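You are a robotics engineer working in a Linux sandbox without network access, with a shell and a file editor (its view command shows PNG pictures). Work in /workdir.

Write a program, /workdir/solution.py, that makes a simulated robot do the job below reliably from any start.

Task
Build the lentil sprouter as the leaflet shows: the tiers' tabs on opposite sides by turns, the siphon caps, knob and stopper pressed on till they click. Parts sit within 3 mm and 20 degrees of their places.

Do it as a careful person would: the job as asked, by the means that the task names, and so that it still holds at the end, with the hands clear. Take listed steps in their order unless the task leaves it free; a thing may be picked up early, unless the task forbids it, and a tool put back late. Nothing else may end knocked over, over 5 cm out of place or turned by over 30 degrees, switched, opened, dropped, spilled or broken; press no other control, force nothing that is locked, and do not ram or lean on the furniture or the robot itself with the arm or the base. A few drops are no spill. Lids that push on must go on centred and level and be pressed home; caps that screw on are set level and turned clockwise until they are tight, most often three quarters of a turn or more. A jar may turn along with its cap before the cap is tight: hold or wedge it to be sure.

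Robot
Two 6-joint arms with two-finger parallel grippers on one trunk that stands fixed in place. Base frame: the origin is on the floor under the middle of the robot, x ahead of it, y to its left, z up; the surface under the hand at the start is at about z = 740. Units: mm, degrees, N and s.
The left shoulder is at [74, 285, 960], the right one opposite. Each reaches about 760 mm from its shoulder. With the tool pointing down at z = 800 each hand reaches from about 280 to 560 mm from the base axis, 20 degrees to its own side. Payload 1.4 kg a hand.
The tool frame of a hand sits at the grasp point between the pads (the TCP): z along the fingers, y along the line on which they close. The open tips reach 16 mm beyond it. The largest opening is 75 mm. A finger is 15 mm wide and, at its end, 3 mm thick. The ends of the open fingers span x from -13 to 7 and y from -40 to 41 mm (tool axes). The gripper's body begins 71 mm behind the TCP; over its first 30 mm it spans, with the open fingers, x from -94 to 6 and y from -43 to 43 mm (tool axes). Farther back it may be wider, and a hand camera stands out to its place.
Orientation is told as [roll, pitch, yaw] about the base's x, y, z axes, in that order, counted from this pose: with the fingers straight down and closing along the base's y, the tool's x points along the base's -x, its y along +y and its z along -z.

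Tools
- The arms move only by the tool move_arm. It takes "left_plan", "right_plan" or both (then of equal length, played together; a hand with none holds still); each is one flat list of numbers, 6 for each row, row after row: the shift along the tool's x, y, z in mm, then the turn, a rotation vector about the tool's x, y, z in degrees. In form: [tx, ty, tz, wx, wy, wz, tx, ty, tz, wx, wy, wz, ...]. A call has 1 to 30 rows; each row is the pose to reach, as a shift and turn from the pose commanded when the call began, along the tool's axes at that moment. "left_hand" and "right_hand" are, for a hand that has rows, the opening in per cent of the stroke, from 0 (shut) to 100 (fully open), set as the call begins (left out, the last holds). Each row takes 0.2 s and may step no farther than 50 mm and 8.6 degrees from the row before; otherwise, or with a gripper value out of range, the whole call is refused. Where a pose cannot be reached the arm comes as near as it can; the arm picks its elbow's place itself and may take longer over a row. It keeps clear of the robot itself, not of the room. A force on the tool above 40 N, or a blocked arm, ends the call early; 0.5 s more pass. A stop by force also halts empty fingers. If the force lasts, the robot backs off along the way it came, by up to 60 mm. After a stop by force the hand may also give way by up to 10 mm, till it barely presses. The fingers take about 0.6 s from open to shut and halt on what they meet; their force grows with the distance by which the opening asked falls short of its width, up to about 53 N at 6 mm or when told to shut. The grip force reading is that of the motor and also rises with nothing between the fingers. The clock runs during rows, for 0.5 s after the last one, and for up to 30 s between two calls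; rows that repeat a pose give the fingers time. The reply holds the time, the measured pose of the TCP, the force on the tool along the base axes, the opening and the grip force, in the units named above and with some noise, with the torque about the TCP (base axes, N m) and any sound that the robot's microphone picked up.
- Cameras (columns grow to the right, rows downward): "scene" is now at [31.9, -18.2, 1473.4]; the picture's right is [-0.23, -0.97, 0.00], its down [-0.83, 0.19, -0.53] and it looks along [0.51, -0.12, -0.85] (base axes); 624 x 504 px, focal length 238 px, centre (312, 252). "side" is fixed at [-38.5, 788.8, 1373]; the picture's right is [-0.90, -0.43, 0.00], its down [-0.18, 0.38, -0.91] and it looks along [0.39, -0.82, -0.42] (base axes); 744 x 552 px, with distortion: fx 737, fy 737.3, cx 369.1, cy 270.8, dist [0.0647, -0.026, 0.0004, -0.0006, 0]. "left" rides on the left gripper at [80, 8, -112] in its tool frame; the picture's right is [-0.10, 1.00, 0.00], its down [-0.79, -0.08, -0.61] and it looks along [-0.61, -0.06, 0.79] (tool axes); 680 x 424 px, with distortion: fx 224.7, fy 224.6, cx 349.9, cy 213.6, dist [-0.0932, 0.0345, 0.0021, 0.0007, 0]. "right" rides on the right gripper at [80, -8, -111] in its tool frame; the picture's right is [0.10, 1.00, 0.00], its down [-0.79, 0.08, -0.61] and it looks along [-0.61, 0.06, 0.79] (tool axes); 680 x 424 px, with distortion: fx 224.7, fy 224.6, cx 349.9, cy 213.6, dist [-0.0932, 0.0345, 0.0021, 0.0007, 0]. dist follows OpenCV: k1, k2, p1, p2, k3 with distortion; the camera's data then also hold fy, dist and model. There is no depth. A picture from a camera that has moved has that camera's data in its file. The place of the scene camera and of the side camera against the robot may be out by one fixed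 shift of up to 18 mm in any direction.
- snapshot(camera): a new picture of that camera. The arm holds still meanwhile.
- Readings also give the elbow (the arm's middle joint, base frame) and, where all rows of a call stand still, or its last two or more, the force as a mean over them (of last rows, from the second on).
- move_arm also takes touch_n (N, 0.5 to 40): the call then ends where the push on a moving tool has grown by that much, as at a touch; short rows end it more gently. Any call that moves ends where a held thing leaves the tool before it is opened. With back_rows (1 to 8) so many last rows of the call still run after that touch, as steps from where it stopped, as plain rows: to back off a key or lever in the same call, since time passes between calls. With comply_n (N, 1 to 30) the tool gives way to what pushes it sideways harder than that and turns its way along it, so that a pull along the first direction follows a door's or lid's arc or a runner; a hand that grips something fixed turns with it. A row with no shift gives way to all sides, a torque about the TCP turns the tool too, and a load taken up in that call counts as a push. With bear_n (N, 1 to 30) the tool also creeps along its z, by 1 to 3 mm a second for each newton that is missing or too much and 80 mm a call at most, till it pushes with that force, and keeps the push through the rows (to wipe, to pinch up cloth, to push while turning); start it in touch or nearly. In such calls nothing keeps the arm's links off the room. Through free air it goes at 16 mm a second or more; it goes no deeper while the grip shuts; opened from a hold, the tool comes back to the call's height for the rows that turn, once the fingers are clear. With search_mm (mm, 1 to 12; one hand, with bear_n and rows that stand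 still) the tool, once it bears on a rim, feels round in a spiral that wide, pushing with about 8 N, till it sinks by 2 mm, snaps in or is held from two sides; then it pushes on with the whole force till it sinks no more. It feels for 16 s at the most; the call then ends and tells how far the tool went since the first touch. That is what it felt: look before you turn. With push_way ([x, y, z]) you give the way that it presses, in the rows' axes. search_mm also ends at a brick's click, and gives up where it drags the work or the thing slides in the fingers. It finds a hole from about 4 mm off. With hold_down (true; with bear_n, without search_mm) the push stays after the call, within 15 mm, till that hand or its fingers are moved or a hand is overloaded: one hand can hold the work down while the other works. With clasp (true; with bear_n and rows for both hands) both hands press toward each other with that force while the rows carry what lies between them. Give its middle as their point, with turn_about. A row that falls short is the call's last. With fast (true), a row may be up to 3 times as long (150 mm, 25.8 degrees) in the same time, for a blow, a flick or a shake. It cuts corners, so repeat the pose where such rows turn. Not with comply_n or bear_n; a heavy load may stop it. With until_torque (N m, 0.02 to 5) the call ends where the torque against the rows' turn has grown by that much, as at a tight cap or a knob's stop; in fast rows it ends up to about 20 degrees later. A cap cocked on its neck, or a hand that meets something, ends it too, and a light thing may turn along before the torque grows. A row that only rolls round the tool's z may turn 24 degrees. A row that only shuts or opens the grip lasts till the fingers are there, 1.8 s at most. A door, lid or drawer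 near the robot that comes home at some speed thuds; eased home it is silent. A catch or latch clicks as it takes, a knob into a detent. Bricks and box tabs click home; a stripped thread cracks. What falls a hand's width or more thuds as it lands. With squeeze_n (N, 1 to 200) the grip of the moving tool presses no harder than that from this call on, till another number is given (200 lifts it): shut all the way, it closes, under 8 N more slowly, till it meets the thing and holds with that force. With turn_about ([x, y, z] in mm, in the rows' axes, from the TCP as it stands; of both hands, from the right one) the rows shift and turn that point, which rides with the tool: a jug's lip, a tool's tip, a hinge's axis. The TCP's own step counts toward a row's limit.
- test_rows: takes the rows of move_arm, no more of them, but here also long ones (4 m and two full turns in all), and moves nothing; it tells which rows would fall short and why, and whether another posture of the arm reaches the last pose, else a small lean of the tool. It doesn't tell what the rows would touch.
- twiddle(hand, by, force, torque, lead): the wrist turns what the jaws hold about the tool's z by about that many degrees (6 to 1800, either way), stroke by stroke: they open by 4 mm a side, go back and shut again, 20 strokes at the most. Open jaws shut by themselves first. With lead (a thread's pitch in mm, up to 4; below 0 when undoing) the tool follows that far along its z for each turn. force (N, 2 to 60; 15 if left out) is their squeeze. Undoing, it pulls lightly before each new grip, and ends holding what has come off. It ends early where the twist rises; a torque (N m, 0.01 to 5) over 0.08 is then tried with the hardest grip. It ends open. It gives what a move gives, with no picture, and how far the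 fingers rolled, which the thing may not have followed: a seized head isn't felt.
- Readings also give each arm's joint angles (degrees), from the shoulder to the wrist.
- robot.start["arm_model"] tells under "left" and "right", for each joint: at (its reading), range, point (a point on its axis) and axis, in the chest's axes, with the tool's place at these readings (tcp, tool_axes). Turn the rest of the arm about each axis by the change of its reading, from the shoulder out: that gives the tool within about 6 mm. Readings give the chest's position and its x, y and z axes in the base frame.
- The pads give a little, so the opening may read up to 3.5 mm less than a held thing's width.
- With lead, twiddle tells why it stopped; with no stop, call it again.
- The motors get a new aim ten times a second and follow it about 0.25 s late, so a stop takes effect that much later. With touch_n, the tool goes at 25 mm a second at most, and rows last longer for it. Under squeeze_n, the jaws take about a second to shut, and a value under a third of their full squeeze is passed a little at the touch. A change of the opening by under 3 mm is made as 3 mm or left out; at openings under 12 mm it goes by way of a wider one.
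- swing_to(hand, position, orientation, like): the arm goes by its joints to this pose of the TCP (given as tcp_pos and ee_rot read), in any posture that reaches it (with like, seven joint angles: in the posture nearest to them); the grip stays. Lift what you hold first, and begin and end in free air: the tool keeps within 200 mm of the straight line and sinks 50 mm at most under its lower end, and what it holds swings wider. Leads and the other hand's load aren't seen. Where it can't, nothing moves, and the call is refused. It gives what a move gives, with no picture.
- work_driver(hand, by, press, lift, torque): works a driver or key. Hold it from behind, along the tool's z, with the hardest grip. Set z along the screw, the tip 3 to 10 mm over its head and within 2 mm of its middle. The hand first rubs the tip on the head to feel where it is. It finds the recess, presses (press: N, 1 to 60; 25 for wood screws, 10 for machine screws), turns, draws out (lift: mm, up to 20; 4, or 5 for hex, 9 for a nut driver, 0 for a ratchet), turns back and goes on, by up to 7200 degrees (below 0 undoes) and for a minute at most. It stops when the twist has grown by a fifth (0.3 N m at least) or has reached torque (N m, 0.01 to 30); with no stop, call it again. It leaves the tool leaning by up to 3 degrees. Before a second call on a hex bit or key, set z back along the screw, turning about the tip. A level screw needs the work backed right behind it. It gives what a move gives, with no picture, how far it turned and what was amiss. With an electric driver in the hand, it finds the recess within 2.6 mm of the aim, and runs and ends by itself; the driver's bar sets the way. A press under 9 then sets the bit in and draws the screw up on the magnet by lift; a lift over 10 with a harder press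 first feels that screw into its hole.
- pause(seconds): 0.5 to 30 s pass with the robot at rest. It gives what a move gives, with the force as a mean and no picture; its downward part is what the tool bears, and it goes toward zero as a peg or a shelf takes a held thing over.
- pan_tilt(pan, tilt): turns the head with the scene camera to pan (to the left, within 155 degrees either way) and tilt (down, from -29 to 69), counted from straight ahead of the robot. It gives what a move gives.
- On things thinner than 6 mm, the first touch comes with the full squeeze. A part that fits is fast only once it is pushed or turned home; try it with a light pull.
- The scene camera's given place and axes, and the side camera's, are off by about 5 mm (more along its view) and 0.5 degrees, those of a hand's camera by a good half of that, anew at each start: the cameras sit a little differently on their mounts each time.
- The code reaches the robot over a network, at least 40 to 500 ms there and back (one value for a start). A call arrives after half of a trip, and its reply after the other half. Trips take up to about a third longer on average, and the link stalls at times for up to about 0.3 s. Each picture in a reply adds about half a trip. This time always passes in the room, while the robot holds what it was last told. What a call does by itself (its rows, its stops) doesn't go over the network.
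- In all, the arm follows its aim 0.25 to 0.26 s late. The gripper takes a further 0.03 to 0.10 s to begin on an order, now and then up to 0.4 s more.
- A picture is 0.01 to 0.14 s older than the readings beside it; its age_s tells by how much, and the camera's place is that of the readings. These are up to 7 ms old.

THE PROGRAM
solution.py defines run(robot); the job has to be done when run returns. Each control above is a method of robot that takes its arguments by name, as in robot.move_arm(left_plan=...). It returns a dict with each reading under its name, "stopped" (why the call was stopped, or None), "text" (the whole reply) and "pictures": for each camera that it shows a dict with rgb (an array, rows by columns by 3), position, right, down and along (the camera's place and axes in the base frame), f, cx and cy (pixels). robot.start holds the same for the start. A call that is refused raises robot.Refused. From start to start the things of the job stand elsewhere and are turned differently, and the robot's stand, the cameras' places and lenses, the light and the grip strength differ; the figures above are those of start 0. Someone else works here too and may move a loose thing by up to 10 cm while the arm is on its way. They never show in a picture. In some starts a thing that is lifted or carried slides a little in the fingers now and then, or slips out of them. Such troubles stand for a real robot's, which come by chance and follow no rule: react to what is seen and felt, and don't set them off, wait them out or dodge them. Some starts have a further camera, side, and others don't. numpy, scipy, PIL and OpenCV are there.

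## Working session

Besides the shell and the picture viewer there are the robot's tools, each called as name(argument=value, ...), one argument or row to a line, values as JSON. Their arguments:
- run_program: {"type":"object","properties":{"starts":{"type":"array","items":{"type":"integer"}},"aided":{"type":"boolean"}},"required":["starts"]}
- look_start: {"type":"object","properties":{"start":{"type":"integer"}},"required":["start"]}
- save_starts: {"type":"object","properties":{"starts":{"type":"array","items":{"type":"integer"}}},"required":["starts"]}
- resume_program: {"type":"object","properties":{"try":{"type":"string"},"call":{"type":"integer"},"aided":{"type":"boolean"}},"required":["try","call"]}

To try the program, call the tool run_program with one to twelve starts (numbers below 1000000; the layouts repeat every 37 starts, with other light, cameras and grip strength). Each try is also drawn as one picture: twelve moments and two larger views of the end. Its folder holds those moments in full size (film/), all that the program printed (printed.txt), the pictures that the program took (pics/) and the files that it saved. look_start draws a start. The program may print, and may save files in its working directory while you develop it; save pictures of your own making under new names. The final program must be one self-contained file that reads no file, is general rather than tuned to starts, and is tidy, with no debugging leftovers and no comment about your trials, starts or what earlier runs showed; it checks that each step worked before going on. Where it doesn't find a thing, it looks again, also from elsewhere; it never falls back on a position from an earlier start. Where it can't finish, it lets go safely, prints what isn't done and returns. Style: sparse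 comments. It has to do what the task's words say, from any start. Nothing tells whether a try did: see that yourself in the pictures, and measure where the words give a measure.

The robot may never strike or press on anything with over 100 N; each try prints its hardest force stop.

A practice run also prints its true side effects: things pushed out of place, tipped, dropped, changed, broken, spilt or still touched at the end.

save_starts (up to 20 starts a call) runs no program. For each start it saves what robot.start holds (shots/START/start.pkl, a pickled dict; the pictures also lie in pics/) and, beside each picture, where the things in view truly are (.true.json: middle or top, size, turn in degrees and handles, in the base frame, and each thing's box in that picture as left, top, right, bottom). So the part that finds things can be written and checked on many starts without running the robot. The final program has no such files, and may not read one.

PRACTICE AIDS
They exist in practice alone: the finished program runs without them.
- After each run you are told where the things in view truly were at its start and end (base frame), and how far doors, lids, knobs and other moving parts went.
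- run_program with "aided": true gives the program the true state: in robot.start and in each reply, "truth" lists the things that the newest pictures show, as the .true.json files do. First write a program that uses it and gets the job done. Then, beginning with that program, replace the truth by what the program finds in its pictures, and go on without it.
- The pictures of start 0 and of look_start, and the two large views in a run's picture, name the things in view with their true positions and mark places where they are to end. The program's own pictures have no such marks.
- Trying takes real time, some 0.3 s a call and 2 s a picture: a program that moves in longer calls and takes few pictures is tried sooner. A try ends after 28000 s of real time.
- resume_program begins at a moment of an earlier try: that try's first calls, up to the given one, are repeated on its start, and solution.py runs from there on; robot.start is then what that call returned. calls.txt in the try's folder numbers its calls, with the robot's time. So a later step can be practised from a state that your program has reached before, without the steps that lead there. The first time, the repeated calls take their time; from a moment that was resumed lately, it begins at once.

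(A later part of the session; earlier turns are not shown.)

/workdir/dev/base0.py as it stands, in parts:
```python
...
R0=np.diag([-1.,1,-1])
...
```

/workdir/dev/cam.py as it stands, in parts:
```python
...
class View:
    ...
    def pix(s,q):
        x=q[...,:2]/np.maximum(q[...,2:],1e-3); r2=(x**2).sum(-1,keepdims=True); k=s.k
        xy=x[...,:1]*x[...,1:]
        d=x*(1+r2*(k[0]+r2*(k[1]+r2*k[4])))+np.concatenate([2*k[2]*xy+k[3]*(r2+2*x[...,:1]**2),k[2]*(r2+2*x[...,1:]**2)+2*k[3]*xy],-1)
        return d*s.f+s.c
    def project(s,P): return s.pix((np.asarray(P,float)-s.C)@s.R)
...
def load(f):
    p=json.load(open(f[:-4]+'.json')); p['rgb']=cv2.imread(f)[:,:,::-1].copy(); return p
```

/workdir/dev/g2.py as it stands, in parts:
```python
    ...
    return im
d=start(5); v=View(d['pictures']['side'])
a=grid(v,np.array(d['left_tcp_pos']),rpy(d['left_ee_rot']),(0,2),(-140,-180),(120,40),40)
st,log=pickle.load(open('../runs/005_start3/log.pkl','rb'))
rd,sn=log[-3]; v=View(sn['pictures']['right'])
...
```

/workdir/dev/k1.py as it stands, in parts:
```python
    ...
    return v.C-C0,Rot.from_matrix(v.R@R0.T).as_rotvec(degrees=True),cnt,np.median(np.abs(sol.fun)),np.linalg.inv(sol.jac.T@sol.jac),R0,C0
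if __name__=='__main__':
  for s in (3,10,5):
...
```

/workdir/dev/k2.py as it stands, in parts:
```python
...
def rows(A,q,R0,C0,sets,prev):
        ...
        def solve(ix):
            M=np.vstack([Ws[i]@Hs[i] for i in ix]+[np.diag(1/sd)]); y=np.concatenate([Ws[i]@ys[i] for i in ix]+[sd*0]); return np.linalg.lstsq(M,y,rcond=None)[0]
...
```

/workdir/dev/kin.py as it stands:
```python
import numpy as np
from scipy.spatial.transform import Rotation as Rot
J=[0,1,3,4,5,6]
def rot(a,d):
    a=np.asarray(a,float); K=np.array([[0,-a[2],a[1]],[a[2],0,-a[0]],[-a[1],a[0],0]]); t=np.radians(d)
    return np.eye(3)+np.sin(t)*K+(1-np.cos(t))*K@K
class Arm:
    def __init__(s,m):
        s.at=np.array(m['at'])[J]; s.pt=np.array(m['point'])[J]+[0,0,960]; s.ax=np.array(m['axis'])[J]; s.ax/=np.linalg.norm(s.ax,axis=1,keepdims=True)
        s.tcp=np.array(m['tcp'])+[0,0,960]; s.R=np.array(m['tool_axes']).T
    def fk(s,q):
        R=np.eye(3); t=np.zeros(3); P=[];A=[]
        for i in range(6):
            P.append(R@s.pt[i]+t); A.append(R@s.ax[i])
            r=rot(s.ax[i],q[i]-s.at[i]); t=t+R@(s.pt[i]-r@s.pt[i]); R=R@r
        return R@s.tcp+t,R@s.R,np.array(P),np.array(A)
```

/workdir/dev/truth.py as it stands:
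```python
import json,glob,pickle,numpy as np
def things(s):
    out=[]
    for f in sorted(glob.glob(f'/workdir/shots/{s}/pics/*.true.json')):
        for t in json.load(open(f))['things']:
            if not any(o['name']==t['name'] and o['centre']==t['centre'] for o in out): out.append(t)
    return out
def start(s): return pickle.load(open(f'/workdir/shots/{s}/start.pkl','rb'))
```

```bash
cd /workdir; cat $(ls -d runs/* | tail -1)/out.txt | sed 's/None//; s/  */ /g'
```

```text
go left [ 250 330 1000] [0. 0. 0.] -> [248.7 331.7 997.9] [0.3, 0.0, 0.2] [0.6, -0.1, 0.0] [-7.6, -8.0, 0.0, 108.0, 80.1, 90.3, -7.5] []
go right [ 400 -200 900] [0. 0. 0.] -> [ 400. -199.9 900.3] [0.4, 0.1, 0.0] [-1.6, -0.9, 0.2] [14.4, 29.3, 0.0, 85.7, 64.9, 89.6, 14.4] []
 [0, 0, 0] 1 0 cmd [ 400. -200. 900.] err [0.1 0.5 0.2] [0.4, 0.0, 0.0] [-0.1, 0.4, -0.5] 5.1 
 [0, 0, 0] 1 0 cmd [ 400. -200. 900.] err [0.1 0.5 0.2] [0.4, 0.0, 0.0] [0.2, -0.3, 0.2] 5.8 
 [0, 0, 0] 1 0 cmd [ 400. -200. 900.] err [0.1 0.5 0.2] [0.4, 0.0, 0.0] [-1.3, 0.3, 0.4] 6.6 
 [0, 0, 0] 1 0 cmd [ 400. -200. 900.] err [0.1 0.5 0.2] [0.4, 0.0, 0.0] [-0.6, 0.2, 0.1] 7.3 
 [0, 0, 0] 10 0 cmd [ 400. -200. 900.] err [0.1 0.5 0.1] [0.4, 0.1, 0.0] [-0.5, 0.0, -0.9] 9.9 
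 [0.5 0. 0. ] 1 0 cmd [ 400.5 -200. 900. ] err [-0.4 0.5 0.1] [0.4, 0.1, 0.0] [-0.5, -0.4, 0.1] 10.6 
 [0.5 0. 0. ] 1 0 cmd [ 401. -200. 900.] err [-1. 0.5 0.1] [0.4, 0.1, 0.0] [-0.5, -0.7, 0.2] 11.4 
 [0.5 0. 0. ] 1 0 cmd [ 401.5 -200. 900. ] err [-0.3 0.6 0.5] [0.4, -0.1, 0.0] [-2.4, -0.9, -0.4] 12.1 
 [0.5 0. 0. ] 1 0 cmd [ 402. -200. 900.] err [-0.8 0.6 0.6] [0.4, -0.1, 0.0] [-0.7, -0.5, 0.4] 12.9 
 [0.5 0. 0. ] 1 0 cmd [ 402.5 -200. 900. ] err [-0.2 1. 0.8] [0.4, -0.2, 0.0] [-1.9, -0.3, -0.5] 13.7 
 [0.5 0. 0. ] 1 0 cmd [ 403. -200. 900.] err [-0.1 1.1 0.6] [0.3, -0.1, 0.1] [-1.4, -0.6, 0.4] 14.4 
 [0.5 0. 0. ] 1 0 cmd [ 403.5 -200. 900. ] err [-0.5 1.1 0.7] [0.3, -0.2, 0.1] [-0.7, -0.1, 0.8] 15.2 
 [-0.5 -0. -0. ] 1 0 cmd [ 403. -200. 900.] err [0. 1.2 0.4] [0.3, -0.2, 0.1] [-0.7, 0.8, 0.5] 15.9 
 [-0.5 -0. -0. ] 1 0 cmd [ 402.5 -200. 900. ] err [0.5 1.2 0.4] [0.3, -0.1, 0.1] [-0.1, -0.9, -0.6] 16.7 
 [-0.5 -0. -0. ] 1 0 cmd [ 402. -200. 900.] err [-0.5 0.6 -0.8] [0.3, 0.1, 0.1] [0.7, -0.4, -1.1] 17.4 
 [-0.5 -0. -0. ] 1 0 cmd [ 401.5 -200. 900. ] err [-0.8 0.7 -1.3] [0.2, 0.3, 0.1] [1.9, 0.7, 0.3] 18.2 
 [-0.5 -0. -0. ] 1 0 cmd [ 401. -200. 900.] err [-0.3 0.7 -1.3] [0.2, 0.3, 0.1] [0.9, -0.1, -0.3] 18.9 
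 [-0.5 -0. -0. ] 1 0 cmd [ 400.5 -200. 900. ] err [-0.7 0.3 -1. ] [0.2, 0.3, 0.1] [1.1, 0.3, -0.9] 19.7 
 [-0.5 -0. -0. ] 1 0 cmd [ 400. -200. 900.] err [-0.2 0.3 -1.1] [0.2, 0.3, 0.1] [1.4, 1.1, 0.6] 20.4 
 [-0.5 -0. -0. ] 1 0 cmd [ 399.5 -200. 900. ] err [-0.6 0.3 -0.7] [0.2, 0.4, 0.1] [1.5, -0.2, 0.8] 21.2 
 [-0.5 -0. -0. ] 1 0 cmd [ 399. -200. 900.] err [-1.6 0. -1.3] [0.2, 0.4, 0.1] [1.8, 0.6, 0.3] 21.9 
 [0. 0.5 0. ] 1 0 cmd [ 399. -199.5 900. ] err [-1.7 -0.2 -1.3] [0.2, 0.4, 0.1] [0.8, 0.7, -1.0] 22.7 
 [0. 0.5 0. ] 1 0 cmd [ 399. -199. 900.] err [-1.6 0.2 -1.2] [0.2, 0.4, 0.2] [-0.3, 0.3, -0.8] 23.4 
 [0. 0.5 0. ] 1 0 cmd [ 399. -198.5 900. ] err [-1.5 0.6 -0.7] [0.2, 0.3, 0.2] [0.6, 0.1, -0.6] 24.2 
 [0. 0.5 0. ] 1 0 cmd [ 399. -198. 900.] err [-1.4 0.1 -0.7] [0.2, 0.3, 0.2] [-0.8, 0.5, -0.5] 24.9 
 [0. 0.5 0. ] 1 0 cmd [ 399. -197.5 900. ] err [-0.4 0.7 0. ] [0.3, 0.1, 0.2] [-1.0, -0.2, -0.7] 25.7 
 [0. 0.5 0. ] 1 0 cmd [ 399. -197. 900.] err [-0.4 0.3 0. ] [0.3, 0.1, 0.2] [-0.5, -0.5, 0.8] 26.4 
 [0. 0.5 0. ] 1 0 cmd [ 399. -196.5 900. ] err [-0.5 0.2 0.3] [0.3, 0.1, 0.2] [-0.5, -0.3, -0.2] 27.2 
 [-0. -0.5 -0. ] 1 0 cmd [ 399. -197. 900.] err [-0.6 1. 0.1] [0.3, 0.1, 0.3] [0.1, 0.1, 0.1] 27.9 
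 [-0. -0.5 -0. ] 1 0 cmd [ 399. -197.5 900. ] err [-0.2 0.9 0.3] [0.3, 0.0, 0.2] [2.0, 1.1, 0.9] 28.7 
 [-0. -0.5 -0. ] 1 0 cmd [ 399. -198. 900.] err [-0.4 1.4 0.2] [0.3, 0.1, 0.2] [1.1, 0.1, 0.0] 29.4 
 [-0. -0.5 -0. ] 1 0 cmd [ 399. -198.5 900. ] err [-1.4 0.6 -0.4] [0.2, 0.3, 0.0] [0.4, 0.0, -0.2] 30.2 
 [-0. -0.5 -0. ] 1 0 cmd [ 399. -199. 900.] err [-1.3 1.2 -0.3] [0.2, 0.3, 0.0] [0.4, -0.6, -0.1] 30.9 
 [-0. -0.5 -0. ] 1 0 cmd [ 399. -199.5 900. ] err [-0.3 1.4 0.2] [0.3, 0.1, -0.1] [1.0, 1.3, 1.8] 31.7 
 [-0. -0.5 -0. ] 1 0 cmd [ 399. -200. 900.] err [-0.8 1.6 -0.5] [0.2, 0.2, -0.1] [0.9, 0.6, -0.2] 32.5 
 [-0. -0.5 -0. ] 1 0 cmd [ 399. -200.5 900. ] err [-1.2 1.2 -0.8] [0.2, 0.3, -0.1] [2.3, 0.3, 0.2] 33.2 
 [-0. -0.5 -0. ] 1 0 cmd [ 399. -201. 900.] err [-1.2 1.7 -0.8] [0.2, 0.3, -0.1] [0.8, 0.8, -0.4] 34.0 
 [0. 0. 0.5] 1 0 cmd [ 399. -201. 900.5] err [-1.2 1.7 -1.3] [0.2, 0.3, -0.1] [1.1, -0.2, 0.0] 34.7 
 [0. 0. 0.5] 1 0 cmd [ 399. -201. 901.] err [-1.3 1.6 -1.7] [0.2, 0.3, -0.1] [0.5, 0.1, 0.1] 35.5 
 [0. 0. 0.5] 1 0 cmd [ 399. -201. 901.5] err [-1.2 1.6 -1.6] [0.2, 0.3, -0.1] [-0.2, -0.3, -0.3] 36.2 
 [0. 0. 0.5] 1 0 cmd [ 399. -201. 902.] err [-1.2 1.6 -2.1] [0.2, 0.3, -0.1] [0.3, -0.8, -0.6] 37.0 
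 [0. 0. 0.5] 1 0 cmd [ 399. -201. 902.5] err [ 0.2 1.3 -1.2] [0.3, 0.1, -0.1] [0.4, 0.2, -0.2] 37.7 
 [0. 0. 0.5] 1 0 cmd [ 399. -201. 903.] err [ 0.3 1.3 -1.7] [0.3, 0.1, -0.1] [0.8, -0.3, -0.9] 38.5 
 [0. 0. 0.5] 1 0 cmd [ 399. -201. 903.5] err [ 0. 0.6 -1.5] [0.2, 0.1, -0.1] [0.3, 0.6, -0.3] 39.2 
 [-0. -0. -0.5] 1 0 cmd [ 399. -201. 903.] err [ 0. 0.9 -1.1] [0.2, 0.1, -0.1] [0.9, -0.2, -0.7] 40.0 
 [-0. -0. -0.5] 1 0 cmd [ 399. -201. 902.5] err [ 0. 0.9 -0.6] [0.2, 0.1, -0.1] [0.4, 1.0, 0.2] 40.7 
 [-0. -0. -0.5] 1 0 cmd [ 399. -201. 902.] err [-0.5 1.2 -0.8] [0.2, 0.2, -0.1] [1.4, 0.6, 0.2] 41.5 
 [-0. -0. -0.5] 1 0 cmd [ 399. -201. 901.5] err [-0.4 0.9 -0.5] [0.2, 0.2, -0.1] [0.6, 0.1, 0.0] 42.2 
 [-0. -0. -0.5] 1 0 cmd [ 399. -201. 901.] err [-0.4 0.9 0. ] [0.2, 0.2, -0.1] [0.3, 0.5, -0.4] 43.0 
 [-0. -0. -0.5] 1 0 cmd [ 399. -201. 900.5] err [-0.3 0.9 0. ] [0.2, 0.2, -0.1] [0.6, 0.4, 0.8] 43.7 
 [-0. -0. -0.5] 1 0 cmd [ 399. -201. 900.] err [-0.4 0.8 0.5] [0.2, 0.2, -0.1] [-0.1, -0.8, 0.0] 44.5 
 [-0. -0. -0.5] 1 0 cmd [ 399. -201. 899.5] err [-1.5 0.6 -0.1] [0.2, 0.3, -0.1] [1.1, 0.6, 0.3] 45.2 
 [-0. -0. -0.5] 1 0 cmd [ 399. -201. 899.] err [-1.6 0.6 0.4] [0.2, 0.3, -0.1] [0.5, 0.8, 0.8] 46.0 
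 [0, 0, -20] 4 0 cmd [ 399. -201. 879.] err [-0.8 0.6 1.9] [0.2, 0.1, -0.1] [-0.1, -0.5, -0.1] 47.4 
 [0, 0, 0] 1 0 cmd [ 399. -201. 879.] err [-0.9 0.5 1.9] [0.2, 0.1, -0.1] [0.2, -0.1, 0.4] 48.1 
 [0, 0, -10] 5 0 cmd [ 399. -201. 869.] err [-1. 0.9 1. ] [0.2, 0.1, -0.1] [0.1, 0.1, 1.1] 49.6 
 [0, 0, -5] 5 0 cmd [ 399. -201. 864.] err [-0.8 0.4 1.2] [0.2, 0.1, -0.1] [-0.1, 0.4, 1.4] 51.2 
 [0, 0, -5] 5 0 cmd [ 399. -201. 859.] err [-1. 0.4 2.1] [0.2, 0.1, -0.1] [-0.5, -0.2, 1.2] 52.8 
 [0, 0, -5] 5 0 cmd [ 399. -201. 854.] err [-1.7 0.7 1.2] [0.2, 0.2, 0.0] [-0.4, 0.8, 0.6] 54.3 
 [0, 0, 45] 3 0 cmd [ 399. -201. 899.] err [-1. 0.2 -0.8] [0.2, 0.2, 0.0] [0.2, -0.5, -0.1] 55.5 
 [0, 0, 0] 5 0 cmd [ 399. -201. 899.] err [-0.8 0.4 -0.6] [0.2, 0.1, 0.0] [-0.6, 0.0, -1.5] 57.0 
 [0, 0, -20] 4 0 cmd [ 399. -201. 879.] err [-0.9 0.9 1.7] [0.2, 0.1, 0.0] [-0.1, -0.6, 0.7] 58.4 
 [0, 0, 0] 1 0 cmd [ 399. -201. 879.] err [-1.1 0.7 1.4] [0.2, 0.1, 0.0] [0.3, -0.2, 0.5] 59.1 
 [0, 0, -10] 5 0 cmd [ 399. -201. 869.] err [-0.3 0.3 2.1] [0.2, 0.0, -0.1] [-0.2, -0.7, 0.8] 60.7 
 [0, 0, -5] 5 0 cmd [ 399. -201. 864.] err [-0.6 1.2 1.3] [0.2, 0.2, 0.0] [-0.6, -0.2, 0.3] 62.2 
 [0, 0, -5] 5 0 cmd [ 399. -201. 859.] err [-0.8 0.5 1.6] [0.2, 0.1, 0.0] [0.3, 0.4, -0.3] 63.8 
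 [0, 0, -5] 5 0 cmd [ 399. -201. 854.] err [-0.6 0.8 1.2] [0.2, 0.1, 0.0] [-0.5, 0.2, 0.8] 65.3 
 [0, 0, 45] 3 0 cmd [ 399. -201. 899.] err [-1. -0.2 -0.6] [0.2, 0.2, -0.1] [0.9, 0.7, -1.4] 66.5 
 [0, 0, 0] 5 0 cmd [ 399. -201. 899.] err [-0.8 -0.1 -0.7] [0.2, 0.1, -0.1] [0.6, 0.5, -1.1] 68.0 
 [0, 0, -20] 4 3 cmd [ 399. -201. 879.] err [-1.1 0.7 1.6] [0.2, 0.1, 0.0] [0.3, -0.3, 0.5] 70.0 
 [20, 0, 0] 4 3 cmd [ 419. -201. 879.] err [-0.3 1.2 0.8] [0.3, -0.2, -0.2] [-1.4, -0.1, -0.2] 71.9 
 [0, 20, 0] 4 3 cmd [ 419. -181. 879.] err [-0.1 0.7 0.7] [0.3, -0.2, 0.2] [-1.4, -1.2, -0.5] 73.9 
 [-20, -20, 20] 4 3 cmd [ 399. -201. 899.] err [ 0.8 2.1 -1.5] [0.2, 0.0, -0.2] [0.0, -0.1, 0.1] 75.8 
 [0, 0, -100] 4 0 cmd [ 399. -201. 799.] err [ 0.2 1.5 -0.3] [0.2, 0.0, -0.1] [0.8, -0.5, -0.3] 77.2 
 [0, 0, 0] 3 0 cmd [ 399. -201. 799.] err [ 0. 1.5 -0.4] [0.2, 0.0, -0.1] [0.3, 0.9, 0.4] 78.3 
 [0, 0, 0] 3 0 cmd [ 399. -201. 799.] err [-0.1 1.5 -0.5] [0.2, 0.0, -0.1] [-1.1, 0.5, 0.6] 79.5 
 [0, 0, 0] 3 0 cmd [ 399. -201. 799.] err [-0.1 1.4 -0.5] [0.2, 0.0, -0.1] [-0.8, -0.4, 1.2] 80.6 
```

```bash
cd /workdir/dev
cat > v1.py <<'E'
from cam import *
from scipy.optimize import least_squares
np.set_printoptions(precision=2,suppress=True,linewidth=200)
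def ramp(x,a,b): return np.clip((x-a)/(b-a),0,1)
def prep(v):
    im=cv2.GaussianBlur(v.img,(0,0),1.2); L=np.log(im+4); ch=np.stack([L[...,0]-L[...,1],L[...,2]-L[...,1]],-1)
    m=(ch[...,0]<-0.03)&(ch[...,0]>-0.35)&(ch[...,1]>-0.45)&(ch[...,1]<0.0)&(im[...,1]>50)
    tab=np.median(ch[m],0); lum=np.median(im[m][:,1])
    v.raw=v.img; v.img=(v.img*np.exp([-(tab[0]+0.19),0,-(tab[1]+0.12)])/lum).astype('float32'); return v
def member(w,name):
    r,g,b=w[...,0],w[...,1],w[...,2]
    x=r-0.5*(g+b); y=0.866*(g-b); l=w.max(-1)
    h=np.degrees(np.arctan2(y,x)); s=np.hypot(x,y)/(l+0.05)
    if name=='yellow': return ramp(h,30,38)*ramp(h,75,62)*ramp(s,0.2,0.35)
    if name=='orange': return ramp(h,5,12)*ramp(h,42,34)*ramp(s,0.2,0.4)
    if name=='green': return ramp(h,75,90)*ramp(h,160,145)*ramp(s,0.27,0.42)
    if name=='cap': return ramp(np.abs(h),16,9)*ramp(s,0.2,0.4)
    if name=='knob': return ramp(h,10,20)*ramp(h,62,48)*ramp(s,0.15,0.25)
    if name=='stopper': return ramp(np.abs(h+140),50,35)*ramp(s,0.1,0.25)
    return ramp((r-g)/(l+0.05),-0.12,-0.04)*ramp(s,0.4,0.3)*ramp(l,0.35,0.5)
ANG=np.linspace(0,2*np.pi,96,endpoint=False)
def circle(r,z,c=(0,0),a=ANG): return np.stack([c[0]+r*np.cos(a),c[1]+r*np.sin(a),np.full_like(a,z)],-1)
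def outline(v,R,t,circles,step=2.0):
    P=np.vstack([circle(*c) for c in circles])
    q=(P@R.T+t-v.C)@v.R; x=q[:,:2]/np.maximum(q[:,2:],1)*v.f
    i=cv2.convexHull(x.astype(np.float32),returnPoints=False).ravel(); j=np.roll(i,-1)
    L=np.r_[0,np.cumsum(np.linalg.norm(x[j]-x[i],axis=1))]
    s=np.linspace(0,L[-1],int(np.clip(L[-1]/step,24,240)),endpoint=False); k=np.searchsorted(L,s,'right')-1
    f=((s-L[k])/(L[k+1]-L[k]))[:,None]
    T=P[j[k]]-P[i[k]]
    return P[i[k]]+f*T, T/np.linalg.norm(T,axis=1,keepdims=True), (i[k],j[k],f)
MODE=[0.0]
def edges(v,W,T,name,reach):
    uv=v.project(W); t=v.project(W+0.05*T)-uv; t/=np.linalg.norm(t,axis=1,keepdims=True)+1e-12
    n=np.stack([t[:,1],-t[:,0]],1)
    s=np.arange(-reach-3,reach+3.01,0.5)
    g=uv[:,None,None]+s[None,:,None,None]*n[:,None,None]+np.array([-1,0,1.])[None,None,:,None]*t[:,None,None]
    g=g.astype(np.float32)
    prof=cv2.remap(v.img,g[...,0].reshape(len(uv),-1),g[...,1].reshape(len(uv),-1),cv2.INTER_LINEAR).reshape(len(uv),len(s),3,3).mean(2)
    m=member(prof,name); cs=np.cumsum(np.pad(m,((0,0),(1,0))),1)
    idx=np.arange(6,len(s)-6)
    step=((cs[:,idx]-cs[:,idx-5])-(cs[:,idx+6]-cs[:,idx+1]))/5
    k=np.argmax(step-0.15*np.abs(s[idx])/reach,1); st=step[np.arange(len(uv)),k]; k=idx[k]
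    r=np.arange(len(uv))[:,None]; off=s[k]
    for _ in range(2):
        k=np.clip(np.round((off-s[0])*2).astype(int),5,len(s)-6)
        w=prof[r,k[:,None]+np.arange(-5,6)]
        fg=w[:,:2].mean(1); bg=w[:,-2:].mean(1); d=fg-bg
        if MODE[0]==0: d=d-0.6*d.mean(1,keepdims=True)
        else:
            f=w[:,:4].mean(1) if MODE[0]>0 else bg
            f=f/(np.linalg.norm(f,axis=1,keepdims=True)+1e-9); d=d-abs(MODE[0])*(d*f).sum(1,keepdims=True)*f
        al=np.clip(((w-bg[:,None])*d[:,None]).sum(-1)/np.maximum(((fg-bg)*d).sum(-1,keepdims=True),1e-4),-0.1,1.1)
        off=s[k]+0.5*(al[:,2:-2].sum(1)-3.5)
    H,Wd=v.img.shape[:2]
    ok=(st>0.45)&(uv[:,0]>3)&(uv[:,0]<Wd-4)&(uv[:,1]>3)&(uv[:,1]<H-4)
    if hasattr(v,'hide'): ok&=v.hide[np.clip(uv[:,1].astype(int),0,H-1),np.clip(uv[:,0].astype(int),0,Wd-1)]==0
    return uv+off[:,None]*n,n,ok
FING=[(16,-4.5,2.5),(-10,-28,6.5),(-35,-56,15),(-47,-96,19),(-70,-96,23)]
def hide(v,hand,gap):
    sg=1 if hand=='left' else -1
    C=np.array([80,7.8*sg,-111.6]); R=np.array([[-0.0975*sg,-0.787,-0.609],[0.995,-0.077*sg,-0.06*sg],[0,-0.612,0.791]])
    m=np.zeros(v.img.shape[:2],'uint8')
    parts=[[(x,s*(gap/2+y),z) for z,b,th in FING[i:i+2] for x in (b,7) for y in (0,th)] for s in (-1,1) for i in range(4)]
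    parts.append([(x,y,z) for x in (-94,7) for y in (-45,45) for z in (-66,-100)]); parts.append([(x,y,z) for x in (-70,-14) for y in (-30,30) for z in (-90,-150)])
    for p in parts: cv2.fillConvexPoly(m,cv2.convexHull(np.round(v.pix((np.array(p)-C)@R)).astype('int32')),1)
    v.hide=cv2.dilate(m,np.ones((15,15),'uint8'))
def draw(v,curves,pts=None,box=None,sc=4,gain=150,rot=True):
    im=np.clip(v.img[:,:,::-1]*gain,0,255).astype('uint8'); im=cv2.resize(im,None,fx=sc,fy=sc,interpolation=cv2.INTER_CUBIC)
    for c in curves:
        for p in (v.project(c)+0.5)*sc: cv2.circle(im,(int(p[0]),int(p[1])),1,(255,255,0),-1)
    if pts is not None:
        for p in (pts+0.5)*sc: cv2.circle(im,(int(p[0]),int(p[1])),1,(255,0,255),-1)
    if box is not None: im=cv2.getRectSubPix(im,((box[2]-box[0])*sc,(box[3]-box[1])*sc),((box[0]+box[2])*sc/2,(box[1]+box[3])*sc/2))
    return im[::-1,::-1].copy() if rot else im
E
cat > ba.py <<'E'
from v1 import *
import pickle,sys
from truth import things
MODE[0]=float(sys.argv[1])
V=[]
st,log=pickle.load(open('../runs/005_start3/log.pkl','rb'))
for rd,sn in log[:-3]: v=prep(View(sn['pictures']['right'])); v.rd=rd; v.h='right'; V.append(v)
st,log=pickle.load(open('../runs/006_start3/log.pkl','rb'))
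for h,rd,sn in log: v=prep(View(sn['pictures'][h])); v.rd=rd; v.h=h; V.append(v)
for v in V: hide(v,v.h,75); v.R0,v.C0=v.R.copy(),v.C.copy()
SH={'tier':[[55,5],[55,42]],'bowl':[[60,3],[58.5,25],[56.5,50]],'lid':[[55,6],[55,9]],'cap':[[9,0],[9,20.5],[7.5,22]],'knob':[[13,0],[13,26.5],[11.5,28]],'stopper':[[7,0],[10.5,9],[10.5,22]]}
SH={k:np.array(x,float) for k,x in SH.items()}
O=[]
for t in things(3):
    c=np.array(t['centre']); c[2]=740; n=t['name']
    if 'tier' in n: c[:2]-=10*np.array([np.cos(np.radians(t['yaw'])),np.sin(np.radians(t['yaw']))]); O.append([n.split()[0],'tier',c])
    for k in ('knob','bowl','sprouter lid','stopper','siphon'):
        if k in n and t['tilt']<5: k={'sprouter lid':'lid','siphon':'cap'}.get(k,k); O.append([k,k,c])
O0=[o[2].copy() for o in O]; SH0={k:x.copy() for k,x in SH.items()}
off={};n=0
for k in SH: off[k]=n; n+=SH[k].size
oo=n; n+=2*len(O); oc=n; n+=6*len(V)
for it,reach in enumerate((22,18,12,8,5,3,3,2.5,2.5,2.5,2.5,2.5)):
    H=np.zeros((n,n)); g=np.zeros(n); stat={}
    for vi,v in enumerate(V):
        v.cnt=0
        for oi,(name,sh,c) in enumerate(O):
            if it<3 and sh in('cap','knob','stopper'): continue
            q=(c-v.C)@v.R
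            if q[2]<70 or abs(q[0]/q[2])>1.7 or abs(q[1]/q[2])>1.2: continue
            P,T,(i,j,f)=outline(v,np.eye(3),c,SH[sh]); e,nn,ok=edges(v,P+c,T,name,reach)
            if ok.mean()<0.3: continue
            v.cnt+=1
            W=(P+c)[ok]; e,nn,i,j,f=e[ok],nn[ok],i[ok],j[ok],f[ok,0]
            uv=v.project(W); r=((uv-e)*nn).sum(1)
            G=np.stack([((v.project(W+0.01*d)-uv)*nn).sum(1)/0.01 for d in np.eye(3)],1)
            Js=np.zeros((len(W),SH[sh].size)); ar=np.arange(len(W))
            for ii,ff in ((i,1-f),(j,f)):
                a=ANG[ii%96]; Js[ar,2*(ii//96)]+=ff*(G[:,0]*np.cos(a)+G[:,1]*np.sin(a)); Js[ar,2*(ii//96)+1]+=ff*G[:,2]
            Jm=np.hstack([Js,G[:,:2],-G,-np.radians(np.cross(W-v.C,G))])
            ix=np.r_[off[sh]+np.arange(SH[sh].size),oo+2*oi+np.arange(2),oc+6*vi+np.arange(6)]
            w=1/(1+(r/max(0.4,reach/5))**2)
            H[np.ix_(ix,ix)]+=Jm.T@(Jm*w[:,None]); g[ix]-=Jm.T@(w*r); stat.setdefault(name,[]).append(np.r_[np.median(np.abs(r)),ok.mean()])
    d=np.r_[np.concatenate([(SH[k]-SH0[k]).ravel() for k in SH]),np.concatenate([(o[2]-c)[:2] for o,c in zip(O,O0)]),np.concatenate([np.r_[v.C-v.C0,Rot.from_matrix(v.R@v.R0.T).as_rotvec(degrees=True)] for v in V])]
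    sd=np.r_[np.full(oo,0.001 if it<6 else 2),np.full(oc-oo,0.001 if it<6 else 0.1),np.tile([10,10,10,3,3,3],len(V))]
    sd[3]=0.001
    x=np.linalg.solve(H+np.diag(sd**-2.),g-d/sd**2)
    for k in SH: SH[k]+=x[off[k]:off[k]+SH[k].size].reshape(-1,2)
    for oi,o in enumerate(O): o[2][:2]+=x[oo+2*oi:oo+2*oi+2]
    for vi,v in enumerate(V): y=x[oc+6*vi:oc+6*vi+6]; v.C=v.C+y[:3]; v.R=Rot.from_rotvec(y[3:],degrees=True).as_matrix()@v.R
print({k:np.median(s,0) for k,s in stat.items()})
for k in SH: print(k,SH[k].ravel())
print([(o[0],(o[2]-c)[:2]) for o,c in zip(O,O0)])
pickle.dump(([(v.h,v.rd,v.R,v.C,v.R0,v.C0,v.cnt,np.linalg.inv(H[oc+6*i:oc+6*i+6,oc+6*i:oc+6*i+6]+np.diag([.01]*3+[.1]*3))) for i,v in enumerate(V)],O,SH),open(f'ba{sys.argv[1]}.pkl','wb'))
E
for m in 0 0.9 -0.9; do python3 ba.py $m; done
```

```text
{'yellow': array([0.21, 0.83]), 'orange': array([0.22, 0.68]), 'bowl': array([0.25, 0.77]), 'cap': array([0.16, 1.  ]), 'knob': array([0.12, 1.  ]), 'lid': array([0.13, 0.94]), 'stopper': array([0.2, 1. ]), 'green': array([0.4 , 0.59])}
tier [53.97  4.5  54.55 42.  ]
bowl [59.14  2.33 59.12 20.39 56.26 51.3 ]
lid [54.87  9.88 54.83 11.48]
cap [ 7.81  1.33  8.82 20.93  7.61 22.84]
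knob [12.55  0.56 12.9  26.04 11.85 27.72]
stopper [ 5.23 -0.18 10.24  9.43 10.11 22.03]
[('bowl', array([-0.15, -0.1 ])), ('green', array([ 0.12, -0.2 ])), ('yellow', array([-0.3 , -0.03])), ('orange', array([ 0.11, -0.03])), ('lid', array([-0.1 ,  0.14])), ('cap', array([0.21, 0.17])), ('knob', array([ 0.28, -0.03])), ('stopper', array([-0.18,  0.12]))]
{'yellow': array([0.2 , 0.83]), 'orange': array([0.27, 0.68]), 'bowl': array([0.22, 0.77]), 'cap': array([0.15, 1.  ]), 'knob': array([0.11, 1.  ]), 'lid': array([0.14, 0.94]), 'stopper': array([0.18, 1.  ]), 'green': array([0.38, 0.6 ])}
tier [53.93  4.41 54.51 42.  ]
bowl [59.    2.4  58.85 22.59 56.3  51.25]
lid [54.87  9.64 54.84 11.13]
cap [ 7.81  1.21  8.9  20.63  7.76 22.49]
knob [12.45  0.52 13.09 25.96 11.59 28.04]
stopper [ 5.16 -0.16 10.17  9.33 10.24 21.74]
[('bowl', array([-0.16, -0.11])), ('green', array([ 0.1 , -0.21])), ('yellow', array([-0.31, -0.06])), ('orange', array([0.1 , 0.03])), ('lid', array([-0.08,  0.15])), ('cap', array([0.2 , 0.12])), ('knob', array([ 0.31, -0.03])), ('stopper', array([-0.16,  0.16]))]
{'yellow': array([0.13, 0.83]), 'orange': array([0.13, 0.68]), 'bowl': array([0.2 , 0.77]), 'green': array([0.32, 0.61]), 'cap': array([0.15, 1.  ]), 'knob': array([0.11, 1.  ]), 'lid': array([0.14, 0.94]), 'stopper': array([0.19, 1.  ])}
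tier [54.04  4.53 54.56 42.  ]
bowl [59.07  2.28 58.8  22.61 56.31 50.73]
lid [54.88  9.41 54.86 10.93]
cap [ 7.61  0.86  8.74 20.69  7.53 22.43]
knob [12.46  0.39 12.91 26.06 11.75 27.73]
stopper [ 5.32  0.03 10.12  9.33 10.   22.13]
[('bowl', array([-0.22, -0.06])), ('green', array([ 0.13, -0.2 ])), ('yellow', array([-0.25, -0.04])), ('orange', array([ 0.13, -0.02])), ('lid', array([-0.08,  0.12])), ('cap', array([0.21, 0.17])), ('knob', array([ 0.27, -0.08])), ('stopper', array([-0.21,  0.16]))]
```

```bash
cd /workdir/dev
cat > g3.py <<'E'
from v1 import *; import pickle
from kin import *
MODE[0]=-0.9
cams,O,SH=pickle.load(open('ba-0.9.pkl','rb'))
st,log=pickle.load(open('../runs/005_start3/log.pkl','rb'))
pics=[sn['pictures']['right'] for rd,sn in log[:-3]]
st,log=pickle.load(open('../runs/006_start3/log.pkl','rb')); pics+=[sn['pictures'][h] for h,rd,sn in log]
def view(i):
    v=prep(View(pics[i])); v.R,v.C=cams[i][2:4]; hide(v,cams[i][0],75); return v
if __name__=='__main__':
  ims=[]
  for i,name in ((7,'green'),(8,'green'),(22,'green'),(0,'yellow'),(5,'yellow'),(8,'bowl')):
    v=view(i); o=[o for o in O if o[0]==name][0]; c=o[2]
    P,T,_=outline(v,np.eye(3),c,SH[o[1]]); e,n,ok=edges(v,P+c,T,name,3)
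    u=v.project(c+[0,0,25]).astype(int); s=2 if name=='green' else 1
    cur=[P+c] if name=='green' else [circle(*x)+c for x in SH[o[1]]]
    if name=='yellow':
        pc=28*np.array([np.cos(np.radians(49)),np.sin(np.radians(49))]); cur+=[circle(52,42)+c,circle(52,7)+c,circle(5,23,pc,ANG[::8])+c,circle(5,7,pc,ANG[::8])+c]
    ims.append(draw(v,cur,e[ok],(u[0]-100,u[1]-80,u[0]+100,u[1]+80),3,170))
  cv2.imwrite('a.png',np.vstack([np.hstack(ims[:3]),np.hstack(ims[3:])]))
E
python3 g3.py
cat > k3.py <<'E'
import pickle
exec(open('k2.py').read().split('for s in (3')[0])
cams,O,SH=pickle.load(open('ba-0.9.pkl','rb'))
st,log=pickle.load(open('../runs/006_start3/log.pkl','rb'))
for h in ('right','left'):
    A=Arm(st['arm_model'][h])
    for sets in ([],['sag'],['gain'],['play'],['base'],['geo'],['base','sag'],['base','gain'],['base','play'],['base','geo'],['sag','gain','play','geo','base']):
        Hs=[];ys=[];Ws=[];prev=A.at;good=[]
        for hh,rd,R,C,R0,C0,cnt,cov in cams:
            if hh!=h: continue
            q=np.array(rd[h+'_joint angles'])[J]
            H,sd=rows(A,q,R0,C0,sets,prev); prev=q
            if cnt<3: continue
            cov=cov*0.3+np.diag([.4]*3+[.08]*3)**2
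            Hs.append(H);ys.append(np.r_[C-C0,Rot.from_matrix(R@R0.T).as_rotvec(degrees=True)]);Ws.append(np.linalg.cholesky(np.linalg.inv(cov)).T); good.append(cnt>=4)
        def solve(ix):
            M=np.vstack([Ws[i]@Hs[i] for i in ix]+[np.diag(1/sd)]); y=np.concatenate([Ws[i]@ys[i] for i in ix]+[sd*0]); return np.linalg.lstsq(M,y,rcond=None)[0]
        n=len(Hs); x=solve(range(n))
        e=np.array([ys[i]-Hs[i]@solve([j for j in range(n) if j!=i]) for i in range(n) if good[i]])
        print(h,sets,'loo',np.sqrt((e**2).mean(0)), x[:18] if len(sets)<2 else x[12:24])
E
python3 k3.py
```

```text
right [] loo [1.63 2.57 1.58 0.37 0.28 0.21] [-1.04  0.86 -0.75  1.79 -1.05 -1.16  1.47 -0.4  -1.25 -0.24 -0.12 -0.09]
right ['sag'] loo [1.36 2.62 1.43 0.38 0.34 0.22] [-1.02  1.71 -1.86  1.62 -1.05 -1.14  1.59 -0.54 -2.66 -0.25 -0.19 -0.09 -0.09  0.26 -0.23  0.31 -1.26]
right ['gain'] loo [1.48 2.16 1.55 0.37 0.34 0.28] [-0.76  1.32 -0.97  1.94 -1.05 -1.14  1.91 -0.72 -2.29 -0.25 -0.29 -0.06 -0.62 -0.45  0.2   0.4  -0.4  -0.1 ]
right ['play'] loo [1.66 2.54 1.56 0.38 0.29 0.2 ] [-1.05  0.85 -0.67  1.73 -1.05 -1.17  1.17 -0.24 -1.48 -0.25 -0.15 -0.09 -0.11 -0.06 -0.04 -0.01 -0.05 -0.02]
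right ['base'] loo [0.79 0.63 0.98 0.14 0.24 0.14] [-0.41  0.85  0.37  1.62 -1.94 -0.49  2.56  0.31 -2.85  0.03 -0.2  -0.05  8.72 -0.37 -3.77 -1.16 -2.35 -0.03]
right ['geo'] loo [1.33 2.55 1.22 0.35 0.26 0.17] [-0.6  -0.45  0.16  2.08 -1.51 -1.1   1.68  0.23 -1.75 -0.05 -0.15 -0.12  0.2  -5.04 -4.77  0.2   0.16  1.97]
right ['base', 'sag'] loo [0.78 0.6  0.94 0.11 0.22 0.14] [ 0.03 -0.    0.22  0.83  0.02  9.14 -0.35 -3.62 -1.21 -1.64 -0.03]
right ['base', 'gain'] loo [0.81 0.62 0.98 0.11 0.23 0.13] [ 0.04  0.17  0.01 -0.07 -0.56 -0.14  9.21 -0.36 -3.56 -1.22 -2.3  -0.03]
right ['base', 'play'] loo [0.77 0.57 0.95 0.12 0.23 0.13] [-0.08 -0.02 -0.03 -0.01 -0.13 -0.05  8.66 -0.31 -3.67 -1.26 -2.41 -0.03]
right ['base', 'geo'] loo [0.74 0.61 0.97 0.15 0.23 0.15] [ 9.17 -0.42 -3.16 -1.13 -3.2  -0.02 -0.1   1.91 -0.8  -0.02 -0.02  0.95]
right ['sag', 'gain', 'play', 'geo', 'base'] loo [0.75 0.54 1.   0.1  0.24 0.12] [-0.14 -0.1   0.58 -0.87  0.31  0.21  0.92  0.06  0.51 -1.1  -0.1  -0.07]
left [] loo [1.39 1.06 1.18 0.26 0.16 0.17] [ 0.94 -0.04  0.39 -0.94  2.89 -1.15  3.03  1.35 -0.18  0.02  0.15 -0.01]
left ['sag'] loo [1.23 0.98 0.78 0.19 0.26 0.16] [ 0.93  0.01 -2.93 -0.68  2.94 -1.13  3.41  1.27  0.84  0.07  0.14 -0.01 -0.01  0.66  0.01 -0.38  2.07]
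left ['gain'] loo [1.24 0.83 1.1  0.21 0.25 0.21] [ 0.93  0.02  0.2  -0.87  2.94 -1.16  3.15  1.26  0.3   0.12  0.06 -0.01 -0.39 -0.14  0.06 -0.28 -0.11 -0.  ]
left ['play'] loo [1.12 0.85 1.37 0.29 0.14 0.18] [ 0.93  0.04  0.35 -0.94  2.87 -1.18  3.14  1.21 -0.46  0.03  0.11 -0.   -0.13 -0.01 -0.01 -0.04 -0.02 -0.03]
left ['base'] loo [1.01 0.83 0.44 0.2  0.12 0.15] [ 0.51 -0.24  1.28 -1.06  2.64 -1.46  2.87  1.2  -1.2   0.14  0.06 -0.01  1.   -0.13 -4.44 -0.58 -1.73 -0.03]
left ['geo'] loo [1.42 0.86 0.46 0.2  0.13 0.15] [ 0.26 -0.36  0.45 -0.8   2.53 -1.38  2.97  1.43  1.79  0.08  0.1  -0.01 -0.11  1.26  2.19  0.06 -0.1  -1.09]
left ['base', 'sag'] loo [0.88 0.72 0.4  0.12 0.14 0.13] [ 0.07  0.27  0.36  0.86  1.54  1.58 -0.29 -5.4  -0.74 -1.65 -0.03]
left ['base', 'gain'] loo [0.84 0.69 0.46 0.13 0.14 0.16] [-0.31  0.27 -0.21 -0.6  -0.71  0.08  1.44 -0.24 -5.02 -0.81 -5.25 -0.03]
left ['base', 'play'] loo [0.65 0.56 0.44 0.18 0.13 0.13] [-0.14  0.04 -0.03 -0.04 -0.1   0.    0.48 -0.2  -4.76 -0.67 -3.2  -0.03]
left ['base', 'geo'] loo [0.76 0.75 0.3  0.2  0.13 0.15] [ 2.97  0.1  -6.93 -0.36 -3.16  0.   -0.11 -1.96  0.79 -0.05 -0.19 -0.35]
left ['sag', 'gain', 'play', 'geo', 'base'] loo [0.54 0.51 0.39 0.12 0.15 0.14] [ 0.07  0.18  0.44  0.59  0.24  0.25 -0.01 -0.01  0.08  0.32  0.03 -0.13]
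```

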